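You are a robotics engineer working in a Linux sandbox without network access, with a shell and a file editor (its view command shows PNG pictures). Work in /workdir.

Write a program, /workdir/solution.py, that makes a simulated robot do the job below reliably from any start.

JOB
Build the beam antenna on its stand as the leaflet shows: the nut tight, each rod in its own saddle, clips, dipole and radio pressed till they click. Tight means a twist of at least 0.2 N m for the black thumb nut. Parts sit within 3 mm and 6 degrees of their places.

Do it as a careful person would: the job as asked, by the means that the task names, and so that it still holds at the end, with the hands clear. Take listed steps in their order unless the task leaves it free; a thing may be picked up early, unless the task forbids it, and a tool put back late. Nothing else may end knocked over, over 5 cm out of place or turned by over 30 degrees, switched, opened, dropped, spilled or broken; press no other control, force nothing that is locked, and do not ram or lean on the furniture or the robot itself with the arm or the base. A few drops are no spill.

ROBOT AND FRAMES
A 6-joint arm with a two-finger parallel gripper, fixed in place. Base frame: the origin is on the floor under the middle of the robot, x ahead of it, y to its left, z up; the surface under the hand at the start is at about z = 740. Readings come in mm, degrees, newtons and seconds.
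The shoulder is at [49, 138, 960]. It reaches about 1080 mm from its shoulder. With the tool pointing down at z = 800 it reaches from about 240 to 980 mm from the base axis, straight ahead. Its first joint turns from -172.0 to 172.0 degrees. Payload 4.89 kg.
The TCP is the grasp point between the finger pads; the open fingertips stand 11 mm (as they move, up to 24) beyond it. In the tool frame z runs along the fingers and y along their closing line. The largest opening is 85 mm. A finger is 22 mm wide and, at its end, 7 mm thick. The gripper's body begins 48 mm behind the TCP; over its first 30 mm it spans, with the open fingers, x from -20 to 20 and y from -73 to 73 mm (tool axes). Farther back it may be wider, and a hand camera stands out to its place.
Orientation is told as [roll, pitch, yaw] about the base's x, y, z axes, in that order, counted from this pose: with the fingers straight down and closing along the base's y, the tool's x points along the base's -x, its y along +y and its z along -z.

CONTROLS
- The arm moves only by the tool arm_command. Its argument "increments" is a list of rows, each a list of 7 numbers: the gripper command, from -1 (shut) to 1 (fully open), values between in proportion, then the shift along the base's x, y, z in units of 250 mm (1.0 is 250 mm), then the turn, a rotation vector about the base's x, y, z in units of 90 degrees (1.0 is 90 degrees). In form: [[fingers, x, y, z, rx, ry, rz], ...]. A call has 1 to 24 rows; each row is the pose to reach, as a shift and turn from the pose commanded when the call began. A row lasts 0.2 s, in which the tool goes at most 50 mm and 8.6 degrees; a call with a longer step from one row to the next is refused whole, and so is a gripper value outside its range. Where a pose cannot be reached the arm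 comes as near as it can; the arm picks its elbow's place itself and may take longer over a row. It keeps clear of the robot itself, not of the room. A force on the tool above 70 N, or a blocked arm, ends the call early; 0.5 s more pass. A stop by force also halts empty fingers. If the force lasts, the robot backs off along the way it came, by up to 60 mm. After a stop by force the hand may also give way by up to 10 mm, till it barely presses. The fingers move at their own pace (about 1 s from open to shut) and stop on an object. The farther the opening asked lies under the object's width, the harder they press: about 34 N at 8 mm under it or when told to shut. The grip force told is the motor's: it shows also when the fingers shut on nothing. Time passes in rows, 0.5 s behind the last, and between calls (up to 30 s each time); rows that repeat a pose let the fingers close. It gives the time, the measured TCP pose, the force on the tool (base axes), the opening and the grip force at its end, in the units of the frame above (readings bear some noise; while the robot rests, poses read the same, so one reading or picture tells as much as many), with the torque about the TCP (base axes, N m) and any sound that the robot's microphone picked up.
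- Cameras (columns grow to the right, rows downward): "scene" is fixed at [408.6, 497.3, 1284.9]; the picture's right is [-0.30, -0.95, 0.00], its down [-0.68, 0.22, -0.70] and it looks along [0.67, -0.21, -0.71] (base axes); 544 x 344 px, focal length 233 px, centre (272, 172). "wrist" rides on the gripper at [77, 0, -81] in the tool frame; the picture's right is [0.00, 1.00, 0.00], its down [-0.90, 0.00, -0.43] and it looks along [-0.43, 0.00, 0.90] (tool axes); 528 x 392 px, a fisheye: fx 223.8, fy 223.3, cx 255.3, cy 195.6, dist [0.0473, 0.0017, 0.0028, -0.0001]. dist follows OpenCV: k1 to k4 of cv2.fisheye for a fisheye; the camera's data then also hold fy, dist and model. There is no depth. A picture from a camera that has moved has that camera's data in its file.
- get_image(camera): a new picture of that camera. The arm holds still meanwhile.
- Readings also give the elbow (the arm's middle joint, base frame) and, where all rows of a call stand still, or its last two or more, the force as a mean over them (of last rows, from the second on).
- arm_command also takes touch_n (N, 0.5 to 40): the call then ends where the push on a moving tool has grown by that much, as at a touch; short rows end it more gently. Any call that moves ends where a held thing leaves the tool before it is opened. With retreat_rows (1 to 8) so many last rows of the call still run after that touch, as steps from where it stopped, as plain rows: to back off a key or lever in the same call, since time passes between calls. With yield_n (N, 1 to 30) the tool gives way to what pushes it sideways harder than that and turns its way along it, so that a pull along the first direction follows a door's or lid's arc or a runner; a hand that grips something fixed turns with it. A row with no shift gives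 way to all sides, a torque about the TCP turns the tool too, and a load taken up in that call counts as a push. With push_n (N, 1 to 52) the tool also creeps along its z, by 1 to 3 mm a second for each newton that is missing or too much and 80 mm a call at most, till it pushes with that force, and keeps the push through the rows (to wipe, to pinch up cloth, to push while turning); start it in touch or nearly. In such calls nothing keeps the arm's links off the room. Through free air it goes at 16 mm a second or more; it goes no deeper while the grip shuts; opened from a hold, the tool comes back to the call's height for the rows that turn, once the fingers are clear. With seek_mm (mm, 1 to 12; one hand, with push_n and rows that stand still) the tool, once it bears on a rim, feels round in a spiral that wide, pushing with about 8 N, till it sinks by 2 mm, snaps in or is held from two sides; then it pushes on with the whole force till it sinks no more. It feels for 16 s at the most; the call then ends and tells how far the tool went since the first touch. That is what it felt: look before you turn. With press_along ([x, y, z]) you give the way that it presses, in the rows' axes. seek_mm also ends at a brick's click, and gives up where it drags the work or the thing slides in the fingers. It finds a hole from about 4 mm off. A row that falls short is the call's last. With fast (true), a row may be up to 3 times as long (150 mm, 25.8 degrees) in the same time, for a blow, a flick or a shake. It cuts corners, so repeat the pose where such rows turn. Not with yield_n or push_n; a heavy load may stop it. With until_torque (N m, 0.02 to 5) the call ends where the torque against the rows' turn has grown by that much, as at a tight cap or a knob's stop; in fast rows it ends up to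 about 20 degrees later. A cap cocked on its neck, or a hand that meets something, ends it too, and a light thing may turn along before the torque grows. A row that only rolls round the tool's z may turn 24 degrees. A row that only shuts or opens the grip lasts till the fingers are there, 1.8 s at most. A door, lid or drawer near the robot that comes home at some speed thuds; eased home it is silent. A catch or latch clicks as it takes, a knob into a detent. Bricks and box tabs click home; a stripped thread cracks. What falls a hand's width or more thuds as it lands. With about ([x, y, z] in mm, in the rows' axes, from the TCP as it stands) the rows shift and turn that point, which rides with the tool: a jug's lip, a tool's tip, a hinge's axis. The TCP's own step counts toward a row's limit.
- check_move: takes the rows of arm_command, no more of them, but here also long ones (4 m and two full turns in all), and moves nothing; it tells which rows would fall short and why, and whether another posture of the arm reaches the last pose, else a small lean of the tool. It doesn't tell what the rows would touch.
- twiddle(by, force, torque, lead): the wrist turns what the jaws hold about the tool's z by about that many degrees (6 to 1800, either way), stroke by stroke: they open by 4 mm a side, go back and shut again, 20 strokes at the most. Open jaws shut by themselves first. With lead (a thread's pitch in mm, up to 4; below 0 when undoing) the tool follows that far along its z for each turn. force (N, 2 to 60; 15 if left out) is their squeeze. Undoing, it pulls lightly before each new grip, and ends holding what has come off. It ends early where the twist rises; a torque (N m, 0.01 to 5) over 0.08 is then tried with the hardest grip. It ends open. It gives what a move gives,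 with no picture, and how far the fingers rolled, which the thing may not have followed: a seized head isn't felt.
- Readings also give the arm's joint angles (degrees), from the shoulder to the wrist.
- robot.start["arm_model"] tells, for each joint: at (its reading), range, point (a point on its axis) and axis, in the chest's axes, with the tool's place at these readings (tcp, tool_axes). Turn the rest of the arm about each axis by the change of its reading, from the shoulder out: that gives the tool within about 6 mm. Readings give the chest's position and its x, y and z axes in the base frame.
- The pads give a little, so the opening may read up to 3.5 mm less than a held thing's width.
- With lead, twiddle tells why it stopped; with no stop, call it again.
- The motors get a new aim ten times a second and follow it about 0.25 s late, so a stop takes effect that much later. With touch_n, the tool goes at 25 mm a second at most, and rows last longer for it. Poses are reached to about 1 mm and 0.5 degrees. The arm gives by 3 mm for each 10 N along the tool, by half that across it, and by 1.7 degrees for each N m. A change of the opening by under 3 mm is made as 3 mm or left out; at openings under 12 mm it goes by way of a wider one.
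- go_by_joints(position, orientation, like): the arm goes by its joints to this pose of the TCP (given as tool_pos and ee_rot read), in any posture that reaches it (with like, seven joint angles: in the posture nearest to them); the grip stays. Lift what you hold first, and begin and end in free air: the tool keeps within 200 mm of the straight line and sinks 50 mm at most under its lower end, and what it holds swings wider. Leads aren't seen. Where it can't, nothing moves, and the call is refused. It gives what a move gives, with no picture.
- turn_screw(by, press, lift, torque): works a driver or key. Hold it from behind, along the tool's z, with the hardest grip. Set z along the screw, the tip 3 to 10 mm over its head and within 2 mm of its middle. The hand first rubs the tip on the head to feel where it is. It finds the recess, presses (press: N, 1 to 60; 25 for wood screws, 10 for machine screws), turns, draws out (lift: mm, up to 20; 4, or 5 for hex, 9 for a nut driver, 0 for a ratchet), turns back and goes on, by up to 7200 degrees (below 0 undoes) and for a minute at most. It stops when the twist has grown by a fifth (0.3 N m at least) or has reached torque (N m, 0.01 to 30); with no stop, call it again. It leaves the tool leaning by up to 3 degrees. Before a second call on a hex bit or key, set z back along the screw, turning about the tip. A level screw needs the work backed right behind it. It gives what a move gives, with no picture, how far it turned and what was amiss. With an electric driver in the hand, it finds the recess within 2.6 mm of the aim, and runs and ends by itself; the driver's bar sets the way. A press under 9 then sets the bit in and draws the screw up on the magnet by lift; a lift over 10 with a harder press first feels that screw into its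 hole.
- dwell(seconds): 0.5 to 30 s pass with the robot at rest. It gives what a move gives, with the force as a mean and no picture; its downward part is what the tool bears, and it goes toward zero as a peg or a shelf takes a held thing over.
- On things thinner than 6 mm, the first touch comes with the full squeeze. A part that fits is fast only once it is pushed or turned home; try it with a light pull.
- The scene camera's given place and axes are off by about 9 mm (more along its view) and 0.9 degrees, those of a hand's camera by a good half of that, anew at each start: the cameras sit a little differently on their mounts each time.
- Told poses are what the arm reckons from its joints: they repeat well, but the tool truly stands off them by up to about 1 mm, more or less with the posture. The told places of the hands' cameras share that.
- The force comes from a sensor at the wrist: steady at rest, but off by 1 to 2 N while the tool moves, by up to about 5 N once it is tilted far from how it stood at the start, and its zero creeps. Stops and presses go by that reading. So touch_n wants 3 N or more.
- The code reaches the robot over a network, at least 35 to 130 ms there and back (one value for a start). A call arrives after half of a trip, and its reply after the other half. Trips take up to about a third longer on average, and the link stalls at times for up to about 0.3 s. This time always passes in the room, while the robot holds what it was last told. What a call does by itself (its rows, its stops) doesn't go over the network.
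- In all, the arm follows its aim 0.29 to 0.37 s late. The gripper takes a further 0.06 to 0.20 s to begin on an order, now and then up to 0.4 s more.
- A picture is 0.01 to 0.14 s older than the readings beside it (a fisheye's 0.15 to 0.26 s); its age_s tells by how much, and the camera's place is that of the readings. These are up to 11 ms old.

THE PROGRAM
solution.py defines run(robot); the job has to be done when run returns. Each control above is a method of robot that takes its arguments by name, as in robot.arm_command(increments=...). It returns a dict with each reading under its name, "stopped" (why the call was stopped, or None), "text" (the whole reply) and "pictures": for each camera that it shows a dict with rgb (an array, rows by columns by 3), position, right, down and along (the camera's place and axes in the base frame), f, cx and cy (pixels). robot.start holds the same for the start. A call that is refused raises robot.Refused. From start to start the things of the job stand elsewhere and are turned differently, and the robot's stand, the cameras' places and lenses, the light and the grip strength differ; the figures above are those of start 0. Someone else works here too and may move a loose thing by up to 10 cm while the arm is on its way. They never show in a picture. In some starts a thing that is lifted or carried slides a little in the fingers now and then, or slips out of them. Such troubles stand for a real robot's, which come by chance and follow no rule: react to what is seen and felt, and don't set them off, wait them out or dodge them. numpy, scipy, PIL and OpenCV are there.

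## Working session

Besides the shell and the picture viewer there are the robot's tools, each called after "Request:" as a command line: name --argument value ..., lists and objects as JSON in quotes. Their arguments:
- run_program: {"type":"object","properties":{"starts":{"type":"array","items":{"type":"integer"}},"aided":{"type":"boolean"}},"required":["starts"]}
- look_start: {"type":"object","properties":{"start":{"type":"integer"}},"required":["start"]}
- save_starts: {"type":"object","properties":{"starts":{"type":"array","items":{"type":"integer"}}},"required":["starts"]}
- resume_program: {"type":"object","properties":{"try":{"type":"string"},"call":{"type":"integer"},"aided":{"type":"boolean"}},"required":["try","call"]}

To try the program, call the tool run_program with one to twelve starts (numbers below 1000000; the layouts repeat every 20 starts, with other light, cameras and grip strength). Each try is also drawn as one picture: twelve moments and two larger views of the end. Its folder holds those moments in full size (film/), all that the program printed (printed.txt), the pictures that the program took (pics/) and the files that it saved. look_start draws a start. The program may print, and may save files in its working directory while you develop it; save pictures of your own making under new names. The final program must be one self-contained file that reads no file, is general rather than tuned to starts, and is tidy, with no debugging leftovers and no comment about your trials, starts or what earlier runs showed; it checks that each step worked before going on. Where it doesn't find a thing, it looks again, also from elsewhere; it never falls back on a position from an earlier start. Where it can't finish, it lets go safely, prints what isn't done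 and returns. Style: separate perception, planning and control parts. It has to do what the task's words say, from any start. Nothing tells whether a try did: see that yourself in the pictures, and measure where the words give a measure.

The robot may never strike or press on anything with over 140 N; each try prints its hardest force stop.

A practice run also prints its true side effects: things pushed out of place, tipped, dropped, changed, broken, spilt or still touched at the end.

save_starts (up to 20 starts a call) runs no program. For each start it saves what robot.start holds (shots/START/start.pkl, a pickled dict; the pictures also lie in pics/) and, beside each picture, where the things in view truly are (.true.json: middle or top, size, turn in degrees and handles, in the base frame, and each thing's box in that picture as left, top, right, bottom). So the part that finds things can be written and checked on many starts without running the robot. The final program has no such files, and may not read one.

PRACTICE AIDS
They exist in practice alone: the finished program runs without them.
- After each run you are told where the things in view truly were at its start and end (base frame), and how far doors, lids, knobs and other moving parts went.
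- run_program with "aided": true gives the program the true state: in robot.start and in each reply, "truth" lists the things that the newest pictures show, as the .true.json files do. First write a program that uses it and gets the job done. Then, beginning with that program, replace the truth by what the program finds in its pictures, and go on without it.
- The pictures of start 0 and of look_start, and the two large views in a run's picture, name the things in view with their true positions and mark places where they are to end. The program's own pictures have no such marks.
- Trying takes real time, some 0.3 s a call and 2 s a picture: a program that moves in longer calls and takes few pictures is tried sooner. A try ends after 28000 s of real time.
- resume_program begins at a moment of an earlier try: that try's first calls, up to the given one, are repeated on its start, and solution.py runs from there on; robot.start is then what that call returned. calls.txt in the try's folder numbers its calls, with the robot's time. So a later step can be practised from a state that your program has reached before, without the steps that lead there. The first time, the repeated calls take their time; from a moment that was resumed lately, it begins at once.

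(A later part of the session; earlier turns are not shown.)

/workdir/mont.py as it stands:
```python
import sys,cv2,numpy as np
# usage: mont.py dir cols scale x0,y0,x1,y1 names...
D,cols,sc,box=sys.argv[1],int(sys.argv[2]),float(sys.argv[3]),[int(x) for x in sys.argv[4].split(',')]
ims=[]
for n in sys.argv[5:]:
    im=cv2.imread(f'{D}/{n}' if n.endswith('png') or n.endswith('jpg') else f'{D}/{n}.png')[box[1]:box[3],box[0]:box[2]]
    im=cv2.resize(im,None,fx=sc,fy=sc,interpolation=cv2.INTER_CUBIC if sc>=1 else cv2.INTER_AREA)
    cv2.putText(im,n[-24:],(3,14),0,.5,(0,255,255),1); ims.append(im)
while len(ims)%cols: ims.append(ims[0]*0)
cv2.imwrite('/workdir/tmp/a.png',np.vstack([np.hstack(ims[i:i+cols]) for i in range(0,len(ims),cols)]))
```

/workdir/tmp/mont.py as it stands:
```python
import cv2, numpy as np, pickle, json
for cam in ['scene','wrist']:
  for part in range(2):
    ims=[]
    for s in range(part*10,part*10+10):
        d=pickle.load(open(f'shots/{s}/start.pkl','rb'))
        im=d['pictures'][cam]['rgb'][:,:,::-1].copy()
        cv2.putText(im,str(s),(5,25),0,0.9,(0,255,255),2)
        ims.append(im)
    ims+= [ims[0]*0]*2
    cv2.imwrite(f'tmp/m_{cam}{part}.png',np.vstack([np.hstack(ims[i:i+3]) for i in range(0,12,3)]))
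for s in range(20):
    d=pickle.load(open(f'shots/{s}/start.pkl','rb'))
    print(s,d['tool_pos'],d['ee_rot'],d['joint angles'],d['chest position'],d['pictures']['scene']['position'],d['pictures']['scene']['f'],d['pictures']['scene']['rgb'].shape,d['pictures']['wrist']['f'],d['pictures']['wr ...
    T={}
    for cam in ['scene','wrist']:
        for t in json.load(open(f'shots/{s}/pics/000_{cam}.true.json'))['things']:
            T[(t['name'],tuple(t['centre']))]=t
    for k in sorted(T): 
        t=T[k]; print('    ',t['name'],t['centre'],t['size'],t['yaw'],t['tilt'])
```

```bash
cd /workdir && cat src/52_planner.py src/64_hand.py
```

```text
# ----------------------------------------------------------------------------
# Planning: picks, paths and parking places.
# ----------------------------------------------------------------------------

NUT_STROKE = 76.0            # longer strokes would sweep the fingers into the saddles


@dataclass
class Transfer:
    """How a part goes from where it lies to a goal."""
    pinch: Pinch
    grip: np.ndarray         # the tool in the part's frame
    source: np.ndarray       # the part's pose, or one of its lookalikes
    opening: float           # the fingers' opening as they come in
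    back: float              # the hand comes in along its axis from so far back
    cost: float
    goal: np.ndarray = None


@dataclass
class Drag:
    """How the hand drags a part along the bench."""
    landing: np.ndarray      # here the open hand comes down,
    start: np.ndarray        # here it shuts,
    end: np.ndarray          # and here it lets go
    width: float


def backed(tool, length):
    return tool @ shift(z=-length)


def bite(points):
    """The span of the points between the pads, told from the fingertips, and the area that the pads cover of them.

    The area is nil for a wedge, which would be squeezed out.
    """
    x, y, z = points.T
    held, next_to = (np.abs(x) < 11) & (z < 0), (np.abs(x) < 16) & (z < 5)
    if held.sum() < 12 or np.ptp(y[next_to]) > np.ptp(y[held]) + 5:
        return 0.0, 0.0, 0.0
    return y[held].min(), y[held].max(), cv2.contourArea(cv2.convexHull(points[held, ::2].astype(np.float32)))


class Planner:
    """Chooses grips and ways that the arm can manage without touching anything."""

    LOOK_BACK = 50.0         # the hand looks at a part from so far behind its grip
    LET_GO = 7.0             # it opens by so much to let go
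    SLANT = 64.0             # and slants by so much at most

    def __init__(self, reach, scene):
        self.reach, self.scene = reach, scene
        self.shunned = []    # the tool's poses at which a grip has failed

    def _arm_fits(self, clutter, tool):
        return slant(tool) <= self.SLANT and self.reach.allows(tool) and self._wrist_clear(clutter, tool)

    def _wrist_clear(self, clutter, tool):
        """Whether, at a pose of the tool, the wrist keeps clear of the bench and all on it."""
        if slant(tool) < 20:
            return True
        wrist, solids = self.reach.wrist(tool), self.reach.wrist_solids()
        leans_out = tool[:2, 2] @ unit(tool[:2, 3]) < -0.3
        return (lowest(solids, wrist) > BENCH_Z + 25 and clutter.room(solids, [wrist]) > 10
                and (not leans_out or self.scene.bench.open_at(placed(hand_solids(0), tool) + placed(solids, wrist))))

    def hand_room(self, clutter, tool, width, opening):
        """The least gap round the hand as it comes in along its axis and shuts."""
        way = [backed(tool, length) for length in (0, 12, 25, self.LOOK_BACK)]
        if not (self._arm_fits(clutter, tool) and self._arm_fits(clutter, way[-1])
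                and min(lowest(hand_solids(gap), tool) for gap in (width, opening)) > BENCH_Z + 1.0):
            return -1.0
        room = clutter.room(hand_solids(opening), way)
        return min(room, clutter.room(hand_solids(width), [tool])) if room > 0 else room

    def awkwardness(self, tool):
        """Favours an upright hand, and a wrist near its middle, which keeps the camera on the robot's side."""
        return (self.reach.posture(tool)[1] / 90) ** 2 + slant(tool) / 8

    def _failures(self, tool):
        return sum(near(tool, old, 6, 10) for old in self.shunned)

    def _way_out(self, clutter, tool, solids):
        """How far the hand must draw back with these solids till the way up is clear; None if it never is."""
        for back in (self.LOOK_BACK, 80.0, 110.0, 140.0):
            door = backed(tool, back)
            way = [backed(tool, length) for length in np.arange(25, back, 15)]
            if not self._arm_fits(clutter, door) or clutter.room(solids, way) < 2:
                return None
            if clutter.room(solids, [raised(door, height) for height in range(0, 100, 15)]) >= 4:
                return back
        return None

    def picks(self, kind, pose, clutter, grips, least=2.0):
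        """Yields the ways to take a part that lies at a pose, as transfers without a goal; none that failed twice."""
        for source, (pinch, grip) in itertools.product(lookalikes(kind, pose), grips):
            tool = source @ grip
            for spare in (16.0, 9.0) if self._failures(tool) < 2 else ():
                opening = pinch.width + spare
                room = self.hand_room(clutter, tool, pinch.width, opening)
                back = room >= least and self._way_out(
                    clutter, tool, hand_solids(opening) + placed(kind.solids, inverse(grip)))
                if back:
                    cost = pinch.cost + self.awkwardness(tool) + 6 / room + 8 / spare + 10 * self._failures(tool)
                    yield Transfer(pinch, grip, source, opening, back, cost)
                    break

    def _transfer(self, picks, goals, clutter):
        """The best of the picks by which a part can be brought to one of the goals, or None."""
        best = None
        for way in sorted(picks, key=lambda way: way.cost):
            for goal in goals if best is None or way.cost < best.cost else ():
                tool, width = goal @ way.grip, way.pinch.width
                room = self.hand_room(clutter, tool, width, width + self.LET_GO)
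                cost = way.cost + self.awkwardness(tool) + 6 / max(room, 1e-3)
                descent = [raised(tool, height) for height in range(20, 100, 15)]
                if room >= 0.5 and (best is None or cost < best.cost) and clutter.room(hand_solids(width), descent) > 2:
                    best = replace(way, goal=goal, cost=cost)
        return best

    def mounting(self, part, swing):
        """The way to bring a part straight to its seat, with the grip swung no further than this; else None."""
        goal, clutter = self.scene.goal(part), Clutter(self.scene.things([part]))
        goals = lookalikes(part.kind, goal)
        if part.kind is NUT:
            goals, swing = [goal @ turn(z=yaw + NUT_STROKE / 2) for yaw in (0, 180)], 0
        return self._transfer(self.picks(part.kind, part.pose, clutter, grips_of(part.kind, swing)), goals, clutter)

    def can_let_go(self, clutter, kind, tool, width):
        """Whether the hand may go to a pose with a part and open there; the nut it must hold straight."""
        straight = kind is not NUT or slant(tool) < 4
        return straight and self.hand_room(clutter, tool, width, width + self.LET_GO) >= 0

    def nut_grip(self, seat, yaw):
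        """The tool's pose round the seated nut, turned by yaw from straight across the boom."""
        return min((seat @ turn(z=yaw) @ grip for _, grip in grips_of(NUT, 0)), key=self.awkwardness)

    def pushing(self, part, height):
        """The tool's pose with the shut fingertips on top of a seated part, or None."""
        clutter = Clutter(self.scene.things([part]))
        top = self.scene.goal(part) @ shift(z=height)
        tools = [top @ turn(z=yaw) @ DOWN @ turn(y=tilt) @ shift(11 * np.sign(tilt), 0, -finger_length(0))
                 for tilt in (0, 15, -15, 30, -30) for yaw in (0, 90, 180, 270)]
        return min((tool for tool in tools if self.hand_room(clutter, tool, 0.0, 0.0) >= 1),
                   key=self.awkwardness, default=None)

    def shut_in(self, part):
        """Whether a loose part couldn't be taken in its turn, with the earlier ones mounted."""
        scene = self.scene
        if part.mounted or part.pose is None or part is scene.boom:
            return False
        earlier = scene.parts[:scene.parts.index(part)]
        clutter = Clutter(scene.things([part, *earlier]) + [(p.kind.solids, scene.goal(p)) for p in earlier])
        return not any(self.picks(part.kind, part.pose, clutter, next_grips(part.kind, part.pose), least=3.0))

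    def barring(self, part):
        """The unclipped rod nearest to a part, if the part could be dragged with such rods off; else None."""
        rods = self.scene.unclipped()
        if rods and self.dragging(part, without=rods):
            return min(rods, key=lambda rod: distance(rod.pose, part.pose))
        return None

    def _free_places(self, part, rest, least):
        """Bare places within reach, the handiest first: for each, the poses in which a part is easy to take."""
        scene, kind = self.scene, part.kind
        clutter = Clutter(scene.things([part]) + [(p.kind.solids, scene.goal(p)) for p in scene.parts])
        crowd = cKDTree(clutter.points[:, :2])
        outline = surface_points(tuple(kind.solids))[::7]
        tried = [np.full(2, np.inf)]
        for spot in scene.bench.spots(part.pose[:2, 3]):
            if (np.linalg.norm(spot - part.pose[:2, 3]) < least or np.linalg.norm(tried - spot, axis=1).min() < 45
                    or not self.reach.allows(hand_at(*spot, BENCH_Z + 90))):
                continue
            poses = [upright(*spot, BENCH_Z, heading(part.pose) + yaw) @ rest for yaw in range(0, 360, 45)]
            poses = [pose for pose in poses for points in [apply(pose, outline)[:, :2]]
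                     if scene.bench.room(points).min() > 20 and crowd.query(points)[0].min() > 32]
            if poses:
                tried.append(spot)
                yield [pose for pose in poses if any(self.picks(kind, pose, clutter, next_grips(kind, pose), 8.0))]

    def parking(self, part, least):
        """The way to bring a part to a free place at least so far off, as upright as may be; else None."""
        kind, clutter = part.kind, Clutter(self.scene.things([part]))
        for grips in (next_grips(kind, part.pose), grips_of(kind, 180, True)):
            picks = list(self.picks(kind, part.pose, clutter, grips))
            for rest in kind.rests:
                fitting = [way for way in picks if slant(rest @ way.grip) < self.SLANT]
                for poses in itertools.islice(self._free_places(part, rest, least), 10 if fitting else 0):
                    way = self._transfer(fitting, poses, clutter)
                    if way:
                        return way
        return None

    def _hand_fits(self, clutter, tool, solids):
        return (self._arm_fits(clutter, tool) and lowest(solids, tool) > BENCH_Z + 1
                and clutter.room(solids, [tool], 2) > 1)

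    def _snatches(self, part, itself, clutter):
        """Yields (cost, tool, width) for the ways to have the fingers round a part, however it is turned to them."""
        middle = middle_of(part.kind, part.pose)
        far = max(itself.points - middle, key=np.linalg.norm)
        spots = [middle + share * far for share in ((0, 0.7, -0.7) if size_of(part.kind) > 30 else (0,))]
        for spot, yaw, tilt, height, past in itertools.product(
                spots, range(0, 360, 15), (0, 20, -20, 40, -40, 52, -52, 60, -60), (2, 8), range(-10, 11, 5)):
            tips = hand_at(*spot[:2], max(spot[2] - 12, BENCH_Z) + height, yaw)
            tips = tips @ shift(past, 0, -11 * abs(math.sin(math.radians(tilt)))) @ turn(y=tilt)
            low, high, area = bite(apply(inverse(tips), itself.points))
            width = high - low
            if area > 40 and width < 55:
                tool = tips @ shift(0, low + width / 2, -finger_length(width))
                if self._hand_fits(clutter, tool, hand_solids(width + self.LET_GO)):
                    yield width / 4 + 800 / area + self.awkwardness(tool) + 10 * self._failures(tool), tool, width

    def dragging(self, part, without=()):
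        """The way to drag a part that can't be taken properly furthest into the open; else None."""
        clutter, itself = Clutter(self.scene.things([part, *without])), Clutter([(part.kind.solids, part.pose)])
        crowd, points = cKDTree(clutter.points[:, :2]), itself.points[::25]

        @lru_cache(maxsize=None)
        def openness(step):
            return np.minimum(crowd.query((points + step)[:, :2], k=200)[0].mean(1), 65).mean()

        best, most = None, -np.inf
        snatches = sorted(self._snatches(part, itself, clutter), key=lambda snatch: snatch[0])
        for cost, tool, width in snatches[:20]:
            hand = hand_solids(width + self.LET_GO)
            from_above = (self._way_out(clutter, tool, hand) == self.LOOK_BACK
                          and self.hand_room(clutter, tool, width, width + self.LET_GO) > 1)
            for yaw in range(0, 360, 30):
                ends = [shift(*length * turn(z=yaw)[:3, 0]) @ tool for length in range(10, 170, 10)]
                way_in = [backed(tool, length) for length in (16, 8)] if from_above else ends
                for end in ends if itself.room(hand, [*way_in, tool], 2) > 1.5 else ():
                    step = (end - tool)[:3, 3]
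                    if not (self._hand_fits(clutter, end, hand)
                            and clutter.room(part.kind.solids, [shift(*step + 3 * UP) @ part.pose], 2) > 0
                            and self.scene.bench.under(points + step + 30 * unit(step)).all()):
                        break
                    gain = openness(tuple(step.round())) - openness((0, 0, 0)) - 0.03 * np.linalg.norm(step)
                    worth = gain - cost
                    if gain > 4 and worth > most and self._way_out(clutter, end, hand) == self.LOOK_BACK:
                        best, most = Drag(tool if from_above else end, tool, end, width), worth
        return best

    def route(self, start, end, solids, clutter):
        """Corners of the lowest way up, across and down on which the solids, riding on the tool, keep clear."""
        for height in np.arange(max(start[2, 3], end[2, 3]), BENCH_Z + 330, 12.0):
            over_start, over_end = (self.reach.within(raised(pose, height - pose[2, 3])) for pose in (start, end))
            across = self.reach.line(over_start, over_end, 14.0, 6.0)
            if (min(lowest(solids, tool) for tool in [over_start, *across]) > BENCH_Z + 12
                    and clutter.room(solids, across) >= 12
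                    and (height > BENCH_Z + 170 or all(self._wrist_clear(clutter, tool) for tool in across))):
                break
        return over_start, over_end, end


def next_grips(kind, pose):
    """The grips that bring a part nearer to its seat: from above if it is upright, else those that turn it."""
    swing = max(15 * round(lean_of(pose) / 15) - 30, 0)
    return grips_of(kind, swing, swing > 0)

# ----------------------------------------------------------------------------
# Control: taking, carrying and letting go.
# ----------------------------------------------------------------------------

class Hand:
    """The gripper and what it holds."""

    def __init__(self, arm, scene, planner):
        self.arm, self.scene, self.planner = arm, scene, planner
        self.part = None     # the part in the hand,
        self.held = None     # its pose in the tool frame,
        self.width = None    # its width between the fingers,
        self.refuge = None   # and a pose at which it can be set down

    def clutter(self):
        return Clutter(self.scene.things([self.part]))

    def tool_for(self, pose):
        """The tool's pose that brings the held part to a pose."""
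        return pose @ inverse(self.held)

    def gap(self, pose):
        """How far the held part stands above a pose."""
        return (self.arm.pose @ self.held - pose)[2, 3]

    def grips(self):
        return self.arm.opening > self.arm.asked_opening + 2.5 and "left the tool" not in self.arm.stop

    def go(self, target):
        """Takes the hand, with what it holds, to a pose by a clear way."""
        solids = hand_solids(self.arm.opening)
        if self.part:
            solids += placed(self.part.kind.solids, self.held)
        self.arm.travel(*self.planner.route(self.arm.aim, target, solids, self.clutter()))

    def views_round(self, point, kind):
        """Yields slanting pictures of a place from up to four sides, from as low as the things there allow."""
        arm = self.arm
        things = points_of(self.scene.things())
        top = things[np.linalg.norm((things - point)[:, :2], axis=1) < 150, 2].max(initial=BENCH_Z)
        height = max(top + 40, point[2] + 65 + 0.6 * size_of(kind))
        for yaw in (45, -45, -135, 135):
            above = hand_at(*point[:2], height, arm.reach.posture(hand_at(*point))[0] + yaw)
            for aside in (0.45, 0.2, -0.2, -0.6, 0.9, -1.1, 1.3):
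                tool = above @ shift(aside * (height - point[2]))
                if arm.reach.allows(tool) and self.scene.bench.open_at(placed(hand_solids(0), tool)):
                    self.go(tool)
                    arm.open_wide()
                    yield arm.look()
                    break

    def pick(self, part, way, refuge=None):
        """Takes a part up, after a last look at it."""
        arm = self.arm
        part.pose = way.source
        views = []
        if slant(part.pose @ way.grip) > 20:
            views = list(itertools.islice(self.views_round(middle_of(part.kind, part.pose), part.kind), 2))
        planned = way.source @ way.grip
        arm.set_opening(way.opening)
        self.go(backed(planned, way.back))
        trouble = self._grasp(part, way, views)
        if trouble:
            arm.set_opening(way.opening)
            arm.travel(backed(planned, way.back), pace=15)
            self.planner.shunned.append(planned)
            part.lose(way.source, part.tumbled)
            raise Setback(f"the {part.kind.name} {trouble}")
        tool = part.pose @ way.grip
        miss = (inverse(tool) @ arm.pose)[:3, 3] * (1, 0, 1)
        self.part, self.held, self.width = part, inverse(way.grip @ shift(*miss)), way.pinch.width
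        self.refuge = part.pose if refuge is None else refuge
        part.mounted = part.fast = False
        if arm.feel(backed(arm.aim, 16), force=12) or not self.grips():
            raise Setback(f"the {part.kind.name} didn't come up")
        if angle_between(tool[:3, 2], -UP) > 5:
            arm.travel(backed(tool, way.back), pace=15)

    def _grasp(self, part, way, views):
        """Shuts the fingers on a part; tells what went wrong, if anything."""
        arm = self.arm
        if way.back > Planner.LOOK_BACK:
            arm.travel(backed(part.pose @ way.grip, Planner.LOOK_BACK), pace=15)
        if not self.scene.refit(views or [arm.look()], part):
            self.scene.mirages.append((part.kind, part.pose))
            return "isn't where it was seen"
        tool = part.pose @ way.grip
        if arm.feel(backed(tool, 25), tool) and distance(arm.pose, tool) > 2.5:
            return "can't be reached: something is in the way"
        arm.set_opening(way.pinch.width - 10)
        return "isn't between the fingers" if abs(arm.opening - way.pinch.width + 1.0) > 3.0 else None

    def drag(self, part, drag):
        """Drags a part into the open; after that its place isn't known."""
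        arm, opening = self.arm, drag.width + Planner.LET_GO
        arm.set_opening(opening)
        self.go(backed(drag.landing, Planner.LOOK_BACK))
        if not arm.feel(backed(drag.landing, 25), drag.landing):
            if not arm.feel(drag.start) or distance(arm.pose, drag.start) < 2.0:
                arm.set_opening(0.0)
                arm.feel(raised(drag.end, 1.5), force=10)
                arm.set_opening(opening)
            arm.travel(drag.end, pace=12)
        self.planner.shunned.append(drag.start)
        part.lose(arm.aim)
        arm.travel(backed(arm.aim, Planner.LOOK_BACK), pace=15)

    def refit(self, view):
        """Notes from a view how the part now sits between the fingers; tells whether it is seen there."""
        fit = fit_held(view, self.part.kind, self.held, self.scene.screens([self.part], view.tool[:3, 3], 200))
        if fit.good(0.45, 10):
            self.held = fit.pose
        return fit.good(0.45, 10)

    def let_go(self, pose):
        arm = self.arm
        self.part.pose, self.part = pose, None
        arm.set_opening(self.width + Planner.LET_GO)
        arm.travel(backed(arm.aim, 12), backed(arm.aim, Planner.LOOK_BACK), pace=15)

    def set_down(self):
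        """Puts the held part on its refuge."""
        self.go(raised(self.tool_for(self.refuge), 20))
        self.refit(self.arm.look())
        self.arm.travel(raised(self.tool_for(self.refuge), 12), pace=5)
        self.arm.feel(raised(self.tool_for(self.refuge), -3), force=3, pace=2)
        if not self.grips():
            raise Setback(f"the {self.part.kind.name} slipped out")
        self.let_go(self.refuge)

    def empty(self):
        """After a setback: sets down what the hand still holds, or notes that it has lost it."""
        if not self.part:
            return
        self.arm.set_opening(self.width - 10)
        if self.grips():
            self.set_down()
        else:
            self.part.lose(self.arm.pose)
            self.part = None
```

```bash
cd /workdir && python3 mont.py runs/053_start404/pics 3 0.85 0,0,528,392 060_wrist 070_wrist 073_wrist 075_wrist 087_wrist 090_wrist; sed -n '44,58p' runs/053_start404/calls.txt; cat tmp/peek.py
```

```text
44 95.0 s arm_command
45 97.5 s arm_command
46 99.9 s arm_command
47 100.0 s get_image
48 103.6 s arm_command
49 105.0 s arm_command
50 106.5 s arm_command
51 108.8 s arm_command
52 109.8 s arm_command
53 113.1 s arm_command
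54 115.0 s arm_command
55 115.1 s get_image
56 117.5 s arm_command
57 117.6 s get_image
58 120.1 s arm_command
def run(robot):
    print(robot.start["text"][:700])
    for _ in range(2):
        robot.get_image(camera="wrist"); robot.get_image(camera="scene")
        robot.dwell(seconds=0.5)
```

View /workdir/tmp/a.png

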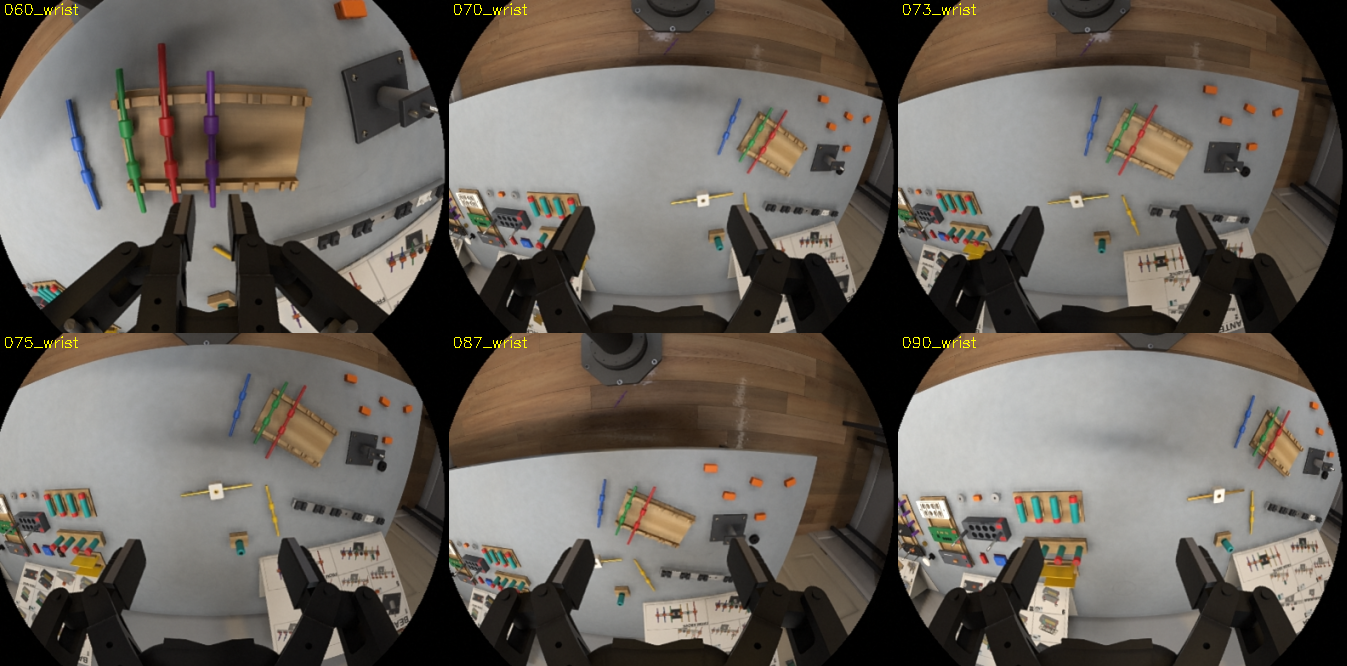

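```bash
cd /workdir && cat src/60_arm.py && cp tmp/peek.py solution.py
```

```text
# ----------------------------------------------------------------------------
# Control: moving the arm.
# ----------------------------------------------------------------------------

class Setback(Exception):
    """A step didn't go as planned; it may be tried again."""


def tool_pose(reply):
    pose = shift(*reply["tool_pos"])
    pose[:3, :3] = Rotation.from_euler("xyz", reply["ee_rot"], degrees=True).as_matrix()
    return pose @ DOWN


class Arm:
    """The robot's controls in terms of poses."""

    ROWS = 20
    GIVE = 0.3               # mm that the arm gives for each newton along the tool

    def __init__(self, robot, mount):
        self.robot, self.mount = robot, mount
        self.reach = Reach(robot.start)
        self.asked_opening = FULL_OPENING
        self.clicks = 0          # the parts heard to click home, less those heard to pop out again
        self._note(robot.start)
        self.aim = self.pose     # the pose that the motors were last given

    def _note(self, reply):
        self.pose, self.opening = tool_pose(reply), reply["width"]
        self.force = np.array(reply["contact_force"], float)
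        self.stop = (reply.get("stopped") or "").split("; the commanded")[0]
        heard = " ".join(line for line in reply.get("text", "").splitlines() if line.startswith("heard"))
        self.clicks += heard.count("snap") + heard.count("click") - heard.count("pop")

    def _call(self, control, **arguments):
        try:
            reply = control(**arguments)
        except self.robot.Refused as refusal:
            raise Setback(f"a move was refused ({refusal})") from refusal
        self._note(reply)
        if not self.stop and "out of reach" in reply["text"]:
            self.stop = "out of reach"

    def _row(self, pose, opening):
        rotation = untwist(pose @ inverse(self.aim))[3:]
        fingers = float(np.clip(2 * opening / FULL_OPENING - 1, -1, 1))
        return [fingers, *((pose - self.aim)[:3, 3] / 250).tolist(), *(rotation / 90).tolist()]

    def follow(self, poses, openings=None, **options):
        """Runs through poses, a row each; tells whether nothing stopped the arm."""
        steps = list(zip(poses, openings or [self.asked_opening] * len(poses)))
        for first in range(0, len(steps), self.ROWS):
            batch = steps[first:first + self.ROWS]
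            self._call(self.robot.arm_command, increments=[self._row(*step) for step in batch], **options)
            self.aim, self.asked_opening = batch[-1]
            if self.stop:
                self.aim = self.pose
                return False
        return True

    def _legs(self, corners, step, turn_step):
        poses = [self.aim]
        for corner in corners:
            poses += self.reach.line(poses[-1], corner, step, turn_step)
        return poses[1:]

    def travel(self, *corners, pace=36.0):
        """Goes through free air by straight legs."""
        poses = self._legs(corners, pace, 7.0)
        arrived = self.follow(poses + poses[-1:] * 2) and near(self.pose, self.aim, 4.0, 2.0)
        trust = 0.3 if near(self.pose, self.aim, 1.2, 0.8) else 1.0
        self.aim = self.aim @ twist(trust * untwist(inverse(self.aim) @ self.pose))
        if not arrived:
            raise Setback(self.stop or "the arm didn't get where it was sent")

    def feel(self, *corners, force=5.0, pace=4.0):
        """Goes slowly by straight legs; tells whether it touched something on the way."""
        return not self.follow(self._legs(corners, pace, 3.0), touch_n=force)

    def set_opening(self, opening):
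        self.follow([self.aim], [max(opening, 0.0)])

    def open_wide(self):
        if self.asked_opening < FULL_OPENING:
            self.set_opening(FULL_OPENING)

    def press(self, force, rows=6, **options):
        """Pushes straight down with a force."""
        if self.follow([self.aim] * rows, push_n=force, press_along=[0.0, 0.0, -1.0], **options):
            self.aim = raised(self.pose, -self.GIVE * self.force[2])

    def rolling(self, angle, sink=0.0):
        """Rows that roll the tool about its own axis, as it sinks along it."""
        count = math.ceil(abs(angle) / 20)
        return [self.aim @ upright(0, 0, sink * k / count, angle * k / count) for k in range(1, count + 1)]

    def twiddle(self, **options):
        self._call(self.robot.twiddle, **options)
        self.aim, self.asked_opening = self.pose, self.opening

    def look(self):
        picture = self.robot.get_image(camera="wrist")["pictures"]["wrist"]
        return View(picture, self.mount, self.pose, self.opening)
```

Request:
resume_program --try "053_start404" --call 52

```text
start 404: the program ran to its end; ended at 112 s after 6 calls; force stops 0; side effects: ba purple on the floor; picture: runs/054_start404/film.png
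truly, at the start (base frame, mm): antenna boom middle [841.0, 379.0, 755.0], turned -102.0 degrees; red antenna rod middle [626.0, 173.0, 759.0], turned -116.0 degrees; yellow antenna rod middle [673.0, 271.0, 759.0], turned -116.0 degrees; green antenna rod middle [611.0, 141.0, 759.0], turned -116.0 degrees; blue antenna rod middle [657.0, 238.0, 759.0], turned -116.0 degrees; purple antenna rod middle [642.0, 206.0, 759.0], turned -116.0 degrees; black thumb nut middle [706.0, 469.0, 747.0], turned -39.0 degrees; orange rod clip middle [543.0, 535.0, 747.0], turned -66.0 degrees; orange rod clip middle [578.0, 377.0, 747.0], turned -99.0 degrees; orange rod clip middle [637.0, 470.0, 747.0], turned -85.0 degrees; orange rod clip middle [544.0, 440.0, 747.0], turned -106.0 degrees; orange rod clip middle [513.0, 328.0, 747.0], turned -92.0 degrees; white dipole block middle [773.0, 36.0, 750.0], turned 9.0 degrees; teal link radio middle [910.0, 91.0, 773.0], turned -84.0 degrees; rod rest middle [642.0, 205.0, 750.0], turned -116.0 degrees; teal cell middle [805.0, -298.0, 755.0], turned -90.0 degrees
truly, at the end (base frame, mm): antenna boom middle [841.0, 379.0, 755.0], turned -102.0 degrees; red antenna rod middle [626.0, 174.0, 759.0], turned -116.0 degrees; yellow antenna rod middle [834.0, 170.0, 746.0], turned -71.0 degrees; green antenna rod middle [611.0, 141.0, 759.0], turned -116.0 degrees; blue antenna rod middle [598.0, 83.0, 746.0], turned -106.0 degrees; black thumb nut middle [706.0, 469.0, 747.0], turned -39.0 degrees; orange rod clip middle [543.0, 535.0, 747.0], turned -66.0 degrees; orange rod clip middle [578.0, 377.0, 747.0], turned -99.0 degrees; orange rod clip middle [637.0, 470.0, 747.0], turned -85.0 degrees; orange rod clip middle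 [544.0, 440.0, 747.0], turned -106.0 degrees; orange rod clip middle [513.0, 328.0, 747.0], turned -92.0 degrees; white dipole block middle [773.0, 36.0, 750.0], turned 9.0 degrees; teal link radio middle [910.0, 91.0, 773.0], turned -84.0 degrees; rod rest middle [642.0, 206.0, 750.0], turned -116.0 degrees; plug stand middle [910.0, 91.0, 748.0], turned -84.0 degrees; teal cell middle [805.0, -298.0, 755.0], turned -90.0 degrees
time: 109.8
tool_pos: [583.4, 31.4, 787.1]
ee_rot: [-0.2, -0.1, -25.8]
contact_force: [-0.1, 0.3, 0.4]
mean force: [-0.09, 0.22, 0.38]
torque: [-0.02, 0.02, 0.01]
width: 1.2
gripper_force: 0.1
joint angles: [-11.3, 24.6, 0.0, 119.5, 144.2, 90.2, 14.5]
elbow: [235.0, -28.1, 1346.0]
joints allow a turn about the tool's z of: [160.0, -190.0]
chest position: [0.1, 0.0, 960.1]
chest axes: [[1.0, 0.0, 0.0], [0.0, 1.0, 0.0], [0.0, 0.0, 1.0]]
```

```bash
cd /workdir && cat hooks.py | head -90; cat tmp/drop.py | head -60; cat src/62_survey.py
```

```text
# ---- dev hooks ----
import pickle as _pk, time as _tm, sys as _sys, base64 as _b64, zlib as _zl, traceback as _tb
np.set_printoptions(suppress=True,linewidth=200,precision=2)
_LOG=open('log.txt','w')
_N=[0,0]; _T0=_tm.process_time()
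def log(*a): print(f'[{_N[0]} v{_N[1]} {_tm.process_time()-_T0:.0f}s]',*a,file=_LOG,flush=True)
def P(pose): return None if pose is None else np.r_[pose[:3,3],yaw_of(pose),angle_between(pose[:3,2],UP)].round(2)
def H(pose): return np.r_[pose[:3,3],heading(pose),angle_between(pose[:3,2],-UP)].round(2)
class _Spy:
    def __init__(s,r): s.r=r; s.start=r.start; s.Refused=r.Refused
    def __getattr__(s,n):
        def f(**k):
            r=getattr(s.r,n)(**k); _N[0]+=1
            if n=='get_image': s.img=r; return r
            k2={a:b for a,b in k.items() if a not in('increments','press_along')}
            extra=[l for l in r['text'].split('\n') if not l.startswith(('time','tool_pos','ee_rot','contact_f','torque','width','gripper_f','joint','elbow','chest','mean force'))]
            if 'tool_pos' in r: log('   ',n[:7],len(k.get('increments',[])),k2 or '',H(tool_pose(r)),'F',np.array(r['contact_force']),'T',np.array(r['torque']),'w',r['width'],'t',r['time'],*extra)
            else: log(n,r['text'])
            return r
        return f
def _wrap(cls,name,before=None,after=None):
    old=getattr(cls,name) if cls else globals()[name]
    def f(*a,**k):
        x=before(*a,**k) if before else None
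        r=old(*a,**k)
        if after: after(r,x,*a,**k)
        return r
    setattr(cls,name,f) if cls else globals().__setitem__(name,f)
_ai=Arm.__init__
Arm.__init__=lambda s,robot,mount: _ai(s,_Spy(robot),mount)
def _looked(v,x,s):
    _N[1]+=1; v.n=_N[1]
    _pk.dump(dict(pic=s.robot.img['pictures']['wrist'],tool=v.tool,opening=s.opening,error=s.mount.error.copy(),truth=s.robot.img.get('truth')),open(f'v{_N[1]:03d}.pkl','wb'))
_wrap(Arm,'look',after=_looked)
_LAST=[None]
_wrap(None,'refine_pose',after=lambda r,*a,**k:_LAST.__setitem__(0,r))
def _sh(): return '%.2f/%d'%(_LAST[0].share,_LAST[0].count)
_wrap(None,'fit_held',after=lambda r,x,v,kind,held,o:log('held',untwist(inverse(held)@r.pose),'%.2f/%d'%(r.share,r.count)))
_wrap(Scene,'refit',lambda s,v,p:p.pose,lambda r,x,s,v,p:log('refit',r,P(p.pose),'was',P(x),_sh()))
_wrap(Scene,'seated',after=lambda r,x,s,v,p:log('seated',p.kind.name,r,untwist(inverse(p.pose)@_LAST[0].pose),_sh()))
_wrap(Scene,'refit_boom',after=lambda r,x,s,v:log('boom now',P(s.boom.pose),_sh()))
_wrap(Scene,'sighted_goal',after=lambda r,x,s,v,p,g,h:log('sighted',(r-g)[:3,3],round(wrap(yaw_of(r)-yaw_of(g)),2),_sh()))
_wrap(Hand,'gap',after=lambda r,x,s,g:log('gap %.2f'%r))
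_wrap(Surveyor,'survey',lambda s:(log('SURVEY'),s.scene.missing())[1],lambda r,x,s:[log('found',p.kind.name,P(p.pose)) for p in x])
_wrap(Surveyor,'_calibrate',after=lambda r,x,s,o:log('calib',s.arm.mount.error,P(s.scene.stand)))
_si=Setback.__init__
def _sinit(s,m): _si(s,m); log('SETBACK',m)
Setback.__init__=_sinit
def save_state(b):
    sc=b.scene
    d=dict(error=b.arm.mount.error,told=b.arm.mount._told[:12],stand=sc.stand,parts=[(p.pose,p.mounted,p.fast) for p in sc.parts],fix={k:v[1] for k,v in sc.fixtures.items() if isinstance(k,str)},extra=[(next(i for i,(kk,_) in enumerate(SEATS) if kk.solids is v[0]),v[1]) for k,v in sc.fixtures.items() if not isinstance(k,str)],seats=[next(i for i,(_,st) in enumerate(SEATS) if st is p.seat) for p in sc.parts],
           fingers=b.arm.asked_opening,lost=[p.lost_at for p in sc.parts],aim=b.arm.aim,bench=None if sc.bench is None else (sc.bench.corner,sc.bench.bare.astype(np.uint8)+2*sc.bench.used.astype(np.uint8)))
    open(f'state_{_N[0]}.txt','w').write(_b64.b64encode(_zl.compress(_pk.dumps(d))).decode())
def load_state(b,txt,n=0):
    d=_pk.loads(_zl.decompress(_b64.b64decode(txt))); sc=b.scene; _N[0]=n
    b.arm.mount.error=d['error']; b.arm.mount._told=d['told']; sc.stand=d['stand']
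    if 'seats' in d: sc.parts=[sc.parts[i] for i in d['seats']]
    for p,(q,m,*f) in zip(sc.parts,d['parts']): p.pose,p.mounted,p.fast=q,m,(f or [m])[0]; p.tumbled=q is None
    for p,l in zip(sc.parts,d['lost'] if len(d['lost'])>1 else d['lost']*20): p.lost_at=l
    sc.fixtures={k:({'rest':ROD_REST,'holder':HOLDER}[k],v) for k,v in d['fix'].items()}
    for n,(i,q) in enumerate(d.get('extra',[])): sc.fixtures[n]=(SEATS[i][0].solids,q)
    b.arm.asked_opening=d['fingers']; b.arm.aim=d['aim']
    if d.get('bench'):
        o,room=d['bench']; sc.bench=Bench(o+700); sc.bench.bare=room%2>0; sc.bench.used=room>1; sc.bench.add([],sc.things())
for _n in ('_mount','_park','_tighten','_push_home'):
    _wrap(Builder,_n,lambda b,p,*a,_n=_n,**k:(log(_n[1:].upper(),p.kind.name,P(p.pose)),save_state(b)))
_wrap(Hand,'pick',lambda s,p,w,refuge=None:log('way',w.pinch.point,w.pinch.closing,'open',w.opening,'back',w.back,H(w.source@w.grip),'>',H(w.goal@w.grip)))
_ARM=[None]
_wrap(Arm,'look',after=lambda r,x,s:_ARM.__setitem__(0,s))
_NAMES={'boom':'antenna boom','nut':'black thumb nut','clip':'orange rod clip','dipole':'white dipole block','radio':'teal link radio',**{c+' rod':c+' antenna rod' for c in RODS}}
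def truth_of(kind,point=None):
    ts=[t for t in (_ARM[0].robot.img.get('truth') or []) if t['name'].startswith(_NAMES[kind.name]) or _NAMES[kind.name] in t['name']]
    if point is not None: ts=sorted(ts,key=lambda t:np.linalg.norm(np.array(t['centre'])-point))[:1]
    return [(t['centre'],t['yaw'],t['tilt']) for t in ts]
def _idd(r,x,s,vs,k,pt):
    f=_FT[0]
    log('IDENT',k.name,r is not None,[v.n for v in vs][:1],pt.round(),None if f.pose is None else (apply(f.pose,core_of(k)[0][:3,3]),f.pose[:3,2]),'%.2f/%d'%(f.share,f.count),'TRUTH',truth_of(k,pt))
_FT=[None]
_wrap(None,'fit_tumbled',after=lambda r,*a:_FT.__setitem__(0,r))
_wrap(Scene,'identify',after=_idd)
_wrap(Scene,'landed',after=lambda r,x,s,vs,p:log('IDENT' if r else 'not',p.kind.name,'ON SEAT',[v.n for v in vs],untwist(inverse(s.goal(p))@_LAST[0].pose),_sh(),'TRUTH',truth_of(p.kind,s.goal(p)[:3,3])))
_B=[None]
_wrap(Builder,'build',lambda b:_B.__setitem__(0,b))
_wrap(Surveyor,'hunt',lambda s,p:(log('HUNT',p.kind.name,p.lost_at),save_state(_B[0]) if _B[0] else 0))
_wrap(Hand,'drag',lambda s,p,w:log('DRAG',p.kind.name,P(p.pose),H(w.start),(w.end-w.start)[:2,3],'w %.0f'%w.width,'slide' if w.landing is w.end else 'above'))
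Part.sit=lambda p:setattr(p,"mounted",True)
# dev: lets each part fall once at a random time of its carry
_RNG=[None]; _DROP=dict(t=None,done=set(),now=0.0,share=1.0,first=0,span=(1.0,7.5))
_note0=Arm._note
def _note1(s,reply): _note0(s,reply); _DROP['now']=reply['time']
Arm._note=_note1
_grasp0=Hand._grasp
def _grasp1(s,part,*a,**k):
    r=_grasp0(s,part,*a,**k); _DROP['t']=None; i=s.scene.parts.index(part)
    if r is None and part not in _DROP['done'] and i>=_DROP['first'] and _DROP.get('mounting') is part:
        _DROP['done'].add(part)
        if _RNG[0].random()<_DROP['share']: _DROP['t']=_DROP['now']+0.4+_RNG[0].uniform(*_DROP['span'])
    return r
Hand._grasp=_grasp1
_wrap(Builder,'_mount',lambda b,p:_DROP.update(mounting=p))
_follow0=Arm.follow
def _follow1(s,poses,openings=None,**o):
    h=_B[0].hand if _B[0] else None
    if _DROP['t'] and h and h.part and not openings and set(o)<={'touch_n'}:
        k=max(int((_DROP['t']-_DROP['now']-0.3)/0.2),0)
        if k<len(poses):
            _DROP['t']=None; shut=s.asked_opening; ps=(list(poses)+[poses[-1]]*3)[:k+3]
            if not _follow0(s,ps,[shut]*k+[h.width+8]*3,**o) and s.opening<h.width+2:
                _follow0(s,[s.aim],[shut]); s.stop='touch'; return False
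            log('DROPPED',h.part.kind.name,H(s.pose))
            _follow0(s,[s.aim]*2,[h.width+8]*2); _follow0(s,[raised(s.aim,25)]*2); _follow0(s,[s.aim],[shut]); s.stop='the held thing left the tool'; s.aim=s.pose
            return False
    return _follow0(s,poses,openings,**o)
Arm.follow=_follow1
def drop_build(b):
    _B[0]=b; _RNG[0]=np.random.default_rng(int(abs(b.arm.robot.start['pictures']['scene']['position'][0])*1000)+_DROP.get('seed',0)); fails={}
    while True:
        try:
            b.hand.empty(); b._work(); break
        except Setback as e:
            todo=[p for p in b.scene.parts if not p.fast]
            if not todo: break
            p=todo[0]; fails[p]=fails.get(p,0)+1
            if fails[p]>=_DROP.get('tries',3) and b.hand.part is None:
                log('GAVE UP',p.kind.name); print('gave up',p.kind.name)
                if p.kind in (BOOM,NUT): break
                if p.kind is DIPOLE: break
                if p.pose is not None: b.scene.fixtures[id(p)]=(p.kind.solids,p.pose)
                b.scene.parts.remove(p)
            if fails[p]>6: break
        except Exception:
            log('CRASH',_tb.format_exc()); print('crash'); break
    b._stand_clear(); print('dropped',len(_DROP['done']),'undone',[p.kind.name for p in b.scene.parts if not p.fast])
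def run(robot):
    drop_build(Builder(robot))
# ----------------------------------------------------------------------------
# Control: carrying the camera about.
# ----------------------------------------------------------------------------

OVERVIEW_Z = BENCH_Z + 310
SWEEP = ((570, 0), (570, 400), (780, 330), (780, 0), (440, 220), (640, -220), (600, 580), (860, 170))
CALIBRATION = ((-90, 210, 80), (-90, 120, 0), (0, 120, 0), (90, 120, 0), (90, 210, 80), (0, 230, -110))


class Surveyor:
    """Takes the pictures from which the scene is known."""

    def __init__(self, arm, scene, hand):
        self.arm, self.scene, self.hand = arm, scene, hand
        self.rounds = 0

    def look_from(self, x, y, z):
        """Looks down, with the fingers open, from as near to a place as the arm reaches."""
        arm = self.arm
        target = arm.reach.within(hand_at(x, y, z), 0.99)
        height = max(z, arm.aim[2, 3])
        arm.travel(*(raised(pose, height - pose[2, 3]) for pose in (arm.aim, target)), target, pace=45)
        arm.open_wide()
        return arm.look()

    def _viewpoints(self, parts):
        """Places to look from: round the places where parts were lost, then over the whole bench."""
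        close = [part.lost_at + offset for part in parts if part.lost_at is not None
                 for offset in ((0, -90), (0, 90), (110, 0))]
        offset = 45 * np.array([math.sin(2 * self.rounds), math.sin(3 * self.rounds)])
        self.rounds += 1
        return [*close, *(SWEEP + offset)]

    def survey(self):
        """Looks over the bench till the stand and all loose parts are found, or all of it is seen."""
        scene, overviews, searched = self.scene, [], 0
        for spot in self._viewpoints(scene.mislaid()):
            overviews.append(self.look_from(*spot, OVERVIEW_Z))
            if scene.stand is None and len(overviews) >= 4:
                self._calibrate(overviews)
            if scene.stand is not None and len(overviews) >= 2:
                scene.search(overviews[searched:], overviews)
                searched = len(overviews)
                if not scene.mislaid():
                    break
        if scene.stand is None:
            raise Setback("the stand isn't to be seen")
        scene.bench = scene.bench or Bench(scene.stand[:2, 3])
        scene.bench.add(overviews, scene.things())
        if scene.mislaid():
            scene.mirages.clear()

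    def hunt(self, part):
        """Seeks a part that may lie in any way: from above by its colour, then from close by its shape."""
        scene, stains, tried = self.scene, [], [np.full(3, np.inf)]
        seat = scene.goal(part)[:3, 3]
        if part.lost_at is None:
            part.lost_at = scene.stand[:2, 3]
        elif np.linalg.norm(seat[:2] - part.lost_at) < 40 and self._look_close(part, seat):
            return
        for spot in self._viewpoints([part]):
            stains.append(Stain(self.look_from(*spot, OVERVIEW_Z), part.kind, scene.things()))
            suspects = scene.suspects(stains, part) if len(stains) >= 3 else ()
            fresh = (point for point in suspects if np.linalg.norm(tried - point, axis=1).min() > 40)
            for point in itertools.islice(fresh, 1):
                tried.append(point)
                if self._look_close(part, point):
                    return

    def _look_close(self, part, point):
        """Whether a lost part is found near a point; if it shows off to one side, it is looked at there."""
        for _ in range(2):
            views = list(self.hand.views_round(point, part.kind))
            if len(views) < 2 or self.scene.landed(views, part):
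                break
            pose = self.scene.identify(views, part.kind, point)
            if pose is None:
                break
            aim, point = point, middle_of(part.kind, pose)
            if np.linalg.norm(point - aim) < 30 + size_of(part.kind) / 3:
                part.pose = pose
                break
        return part.pose is not None

    def _calibrate(self, overviews):
        """Looks at the stand from several sides and heights, to learn its place and the camera's."""
        sightings = [(view, find_stand(view, view.tool[:2, 3], 380)) for view in overviews]
        sightings = [(view, pose) for view, pose in sightings if pose is not None]
        if not sightings:
            return
        views = [view for view, _ in sightings]
        stand = fit_mount(views, [pose for _, pose in sightings]).pose
        for yaw, height, aside in CALIBRATION:
            self.arm.travel(hand_at(*stand[:2, 3], BENCH_Z + height, yaw) @ shift(-35, aside), pace=45)
            view = self.arm.look()
            pose = find_stand(view, stand[:2, 3], 80)
            if pose is not None:
                poses = [stand] * len(views) + [pose]
                views.append(view)
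                stand = fit_mount(views, poses).pose
        if len(views) >= 5:
            self.scene.stand = toward_pin(views, stand)

    def antenna_views(self):
        """Pictures from above both halves of the boom."""
        places = apply(self.scene.goal(self.scene.boom), [(-95, 0, 0), (95, 0, 0)])
        return [self.look_from(x - 50, y, BENCH_Z + 200) for x, y, _ in places]
```

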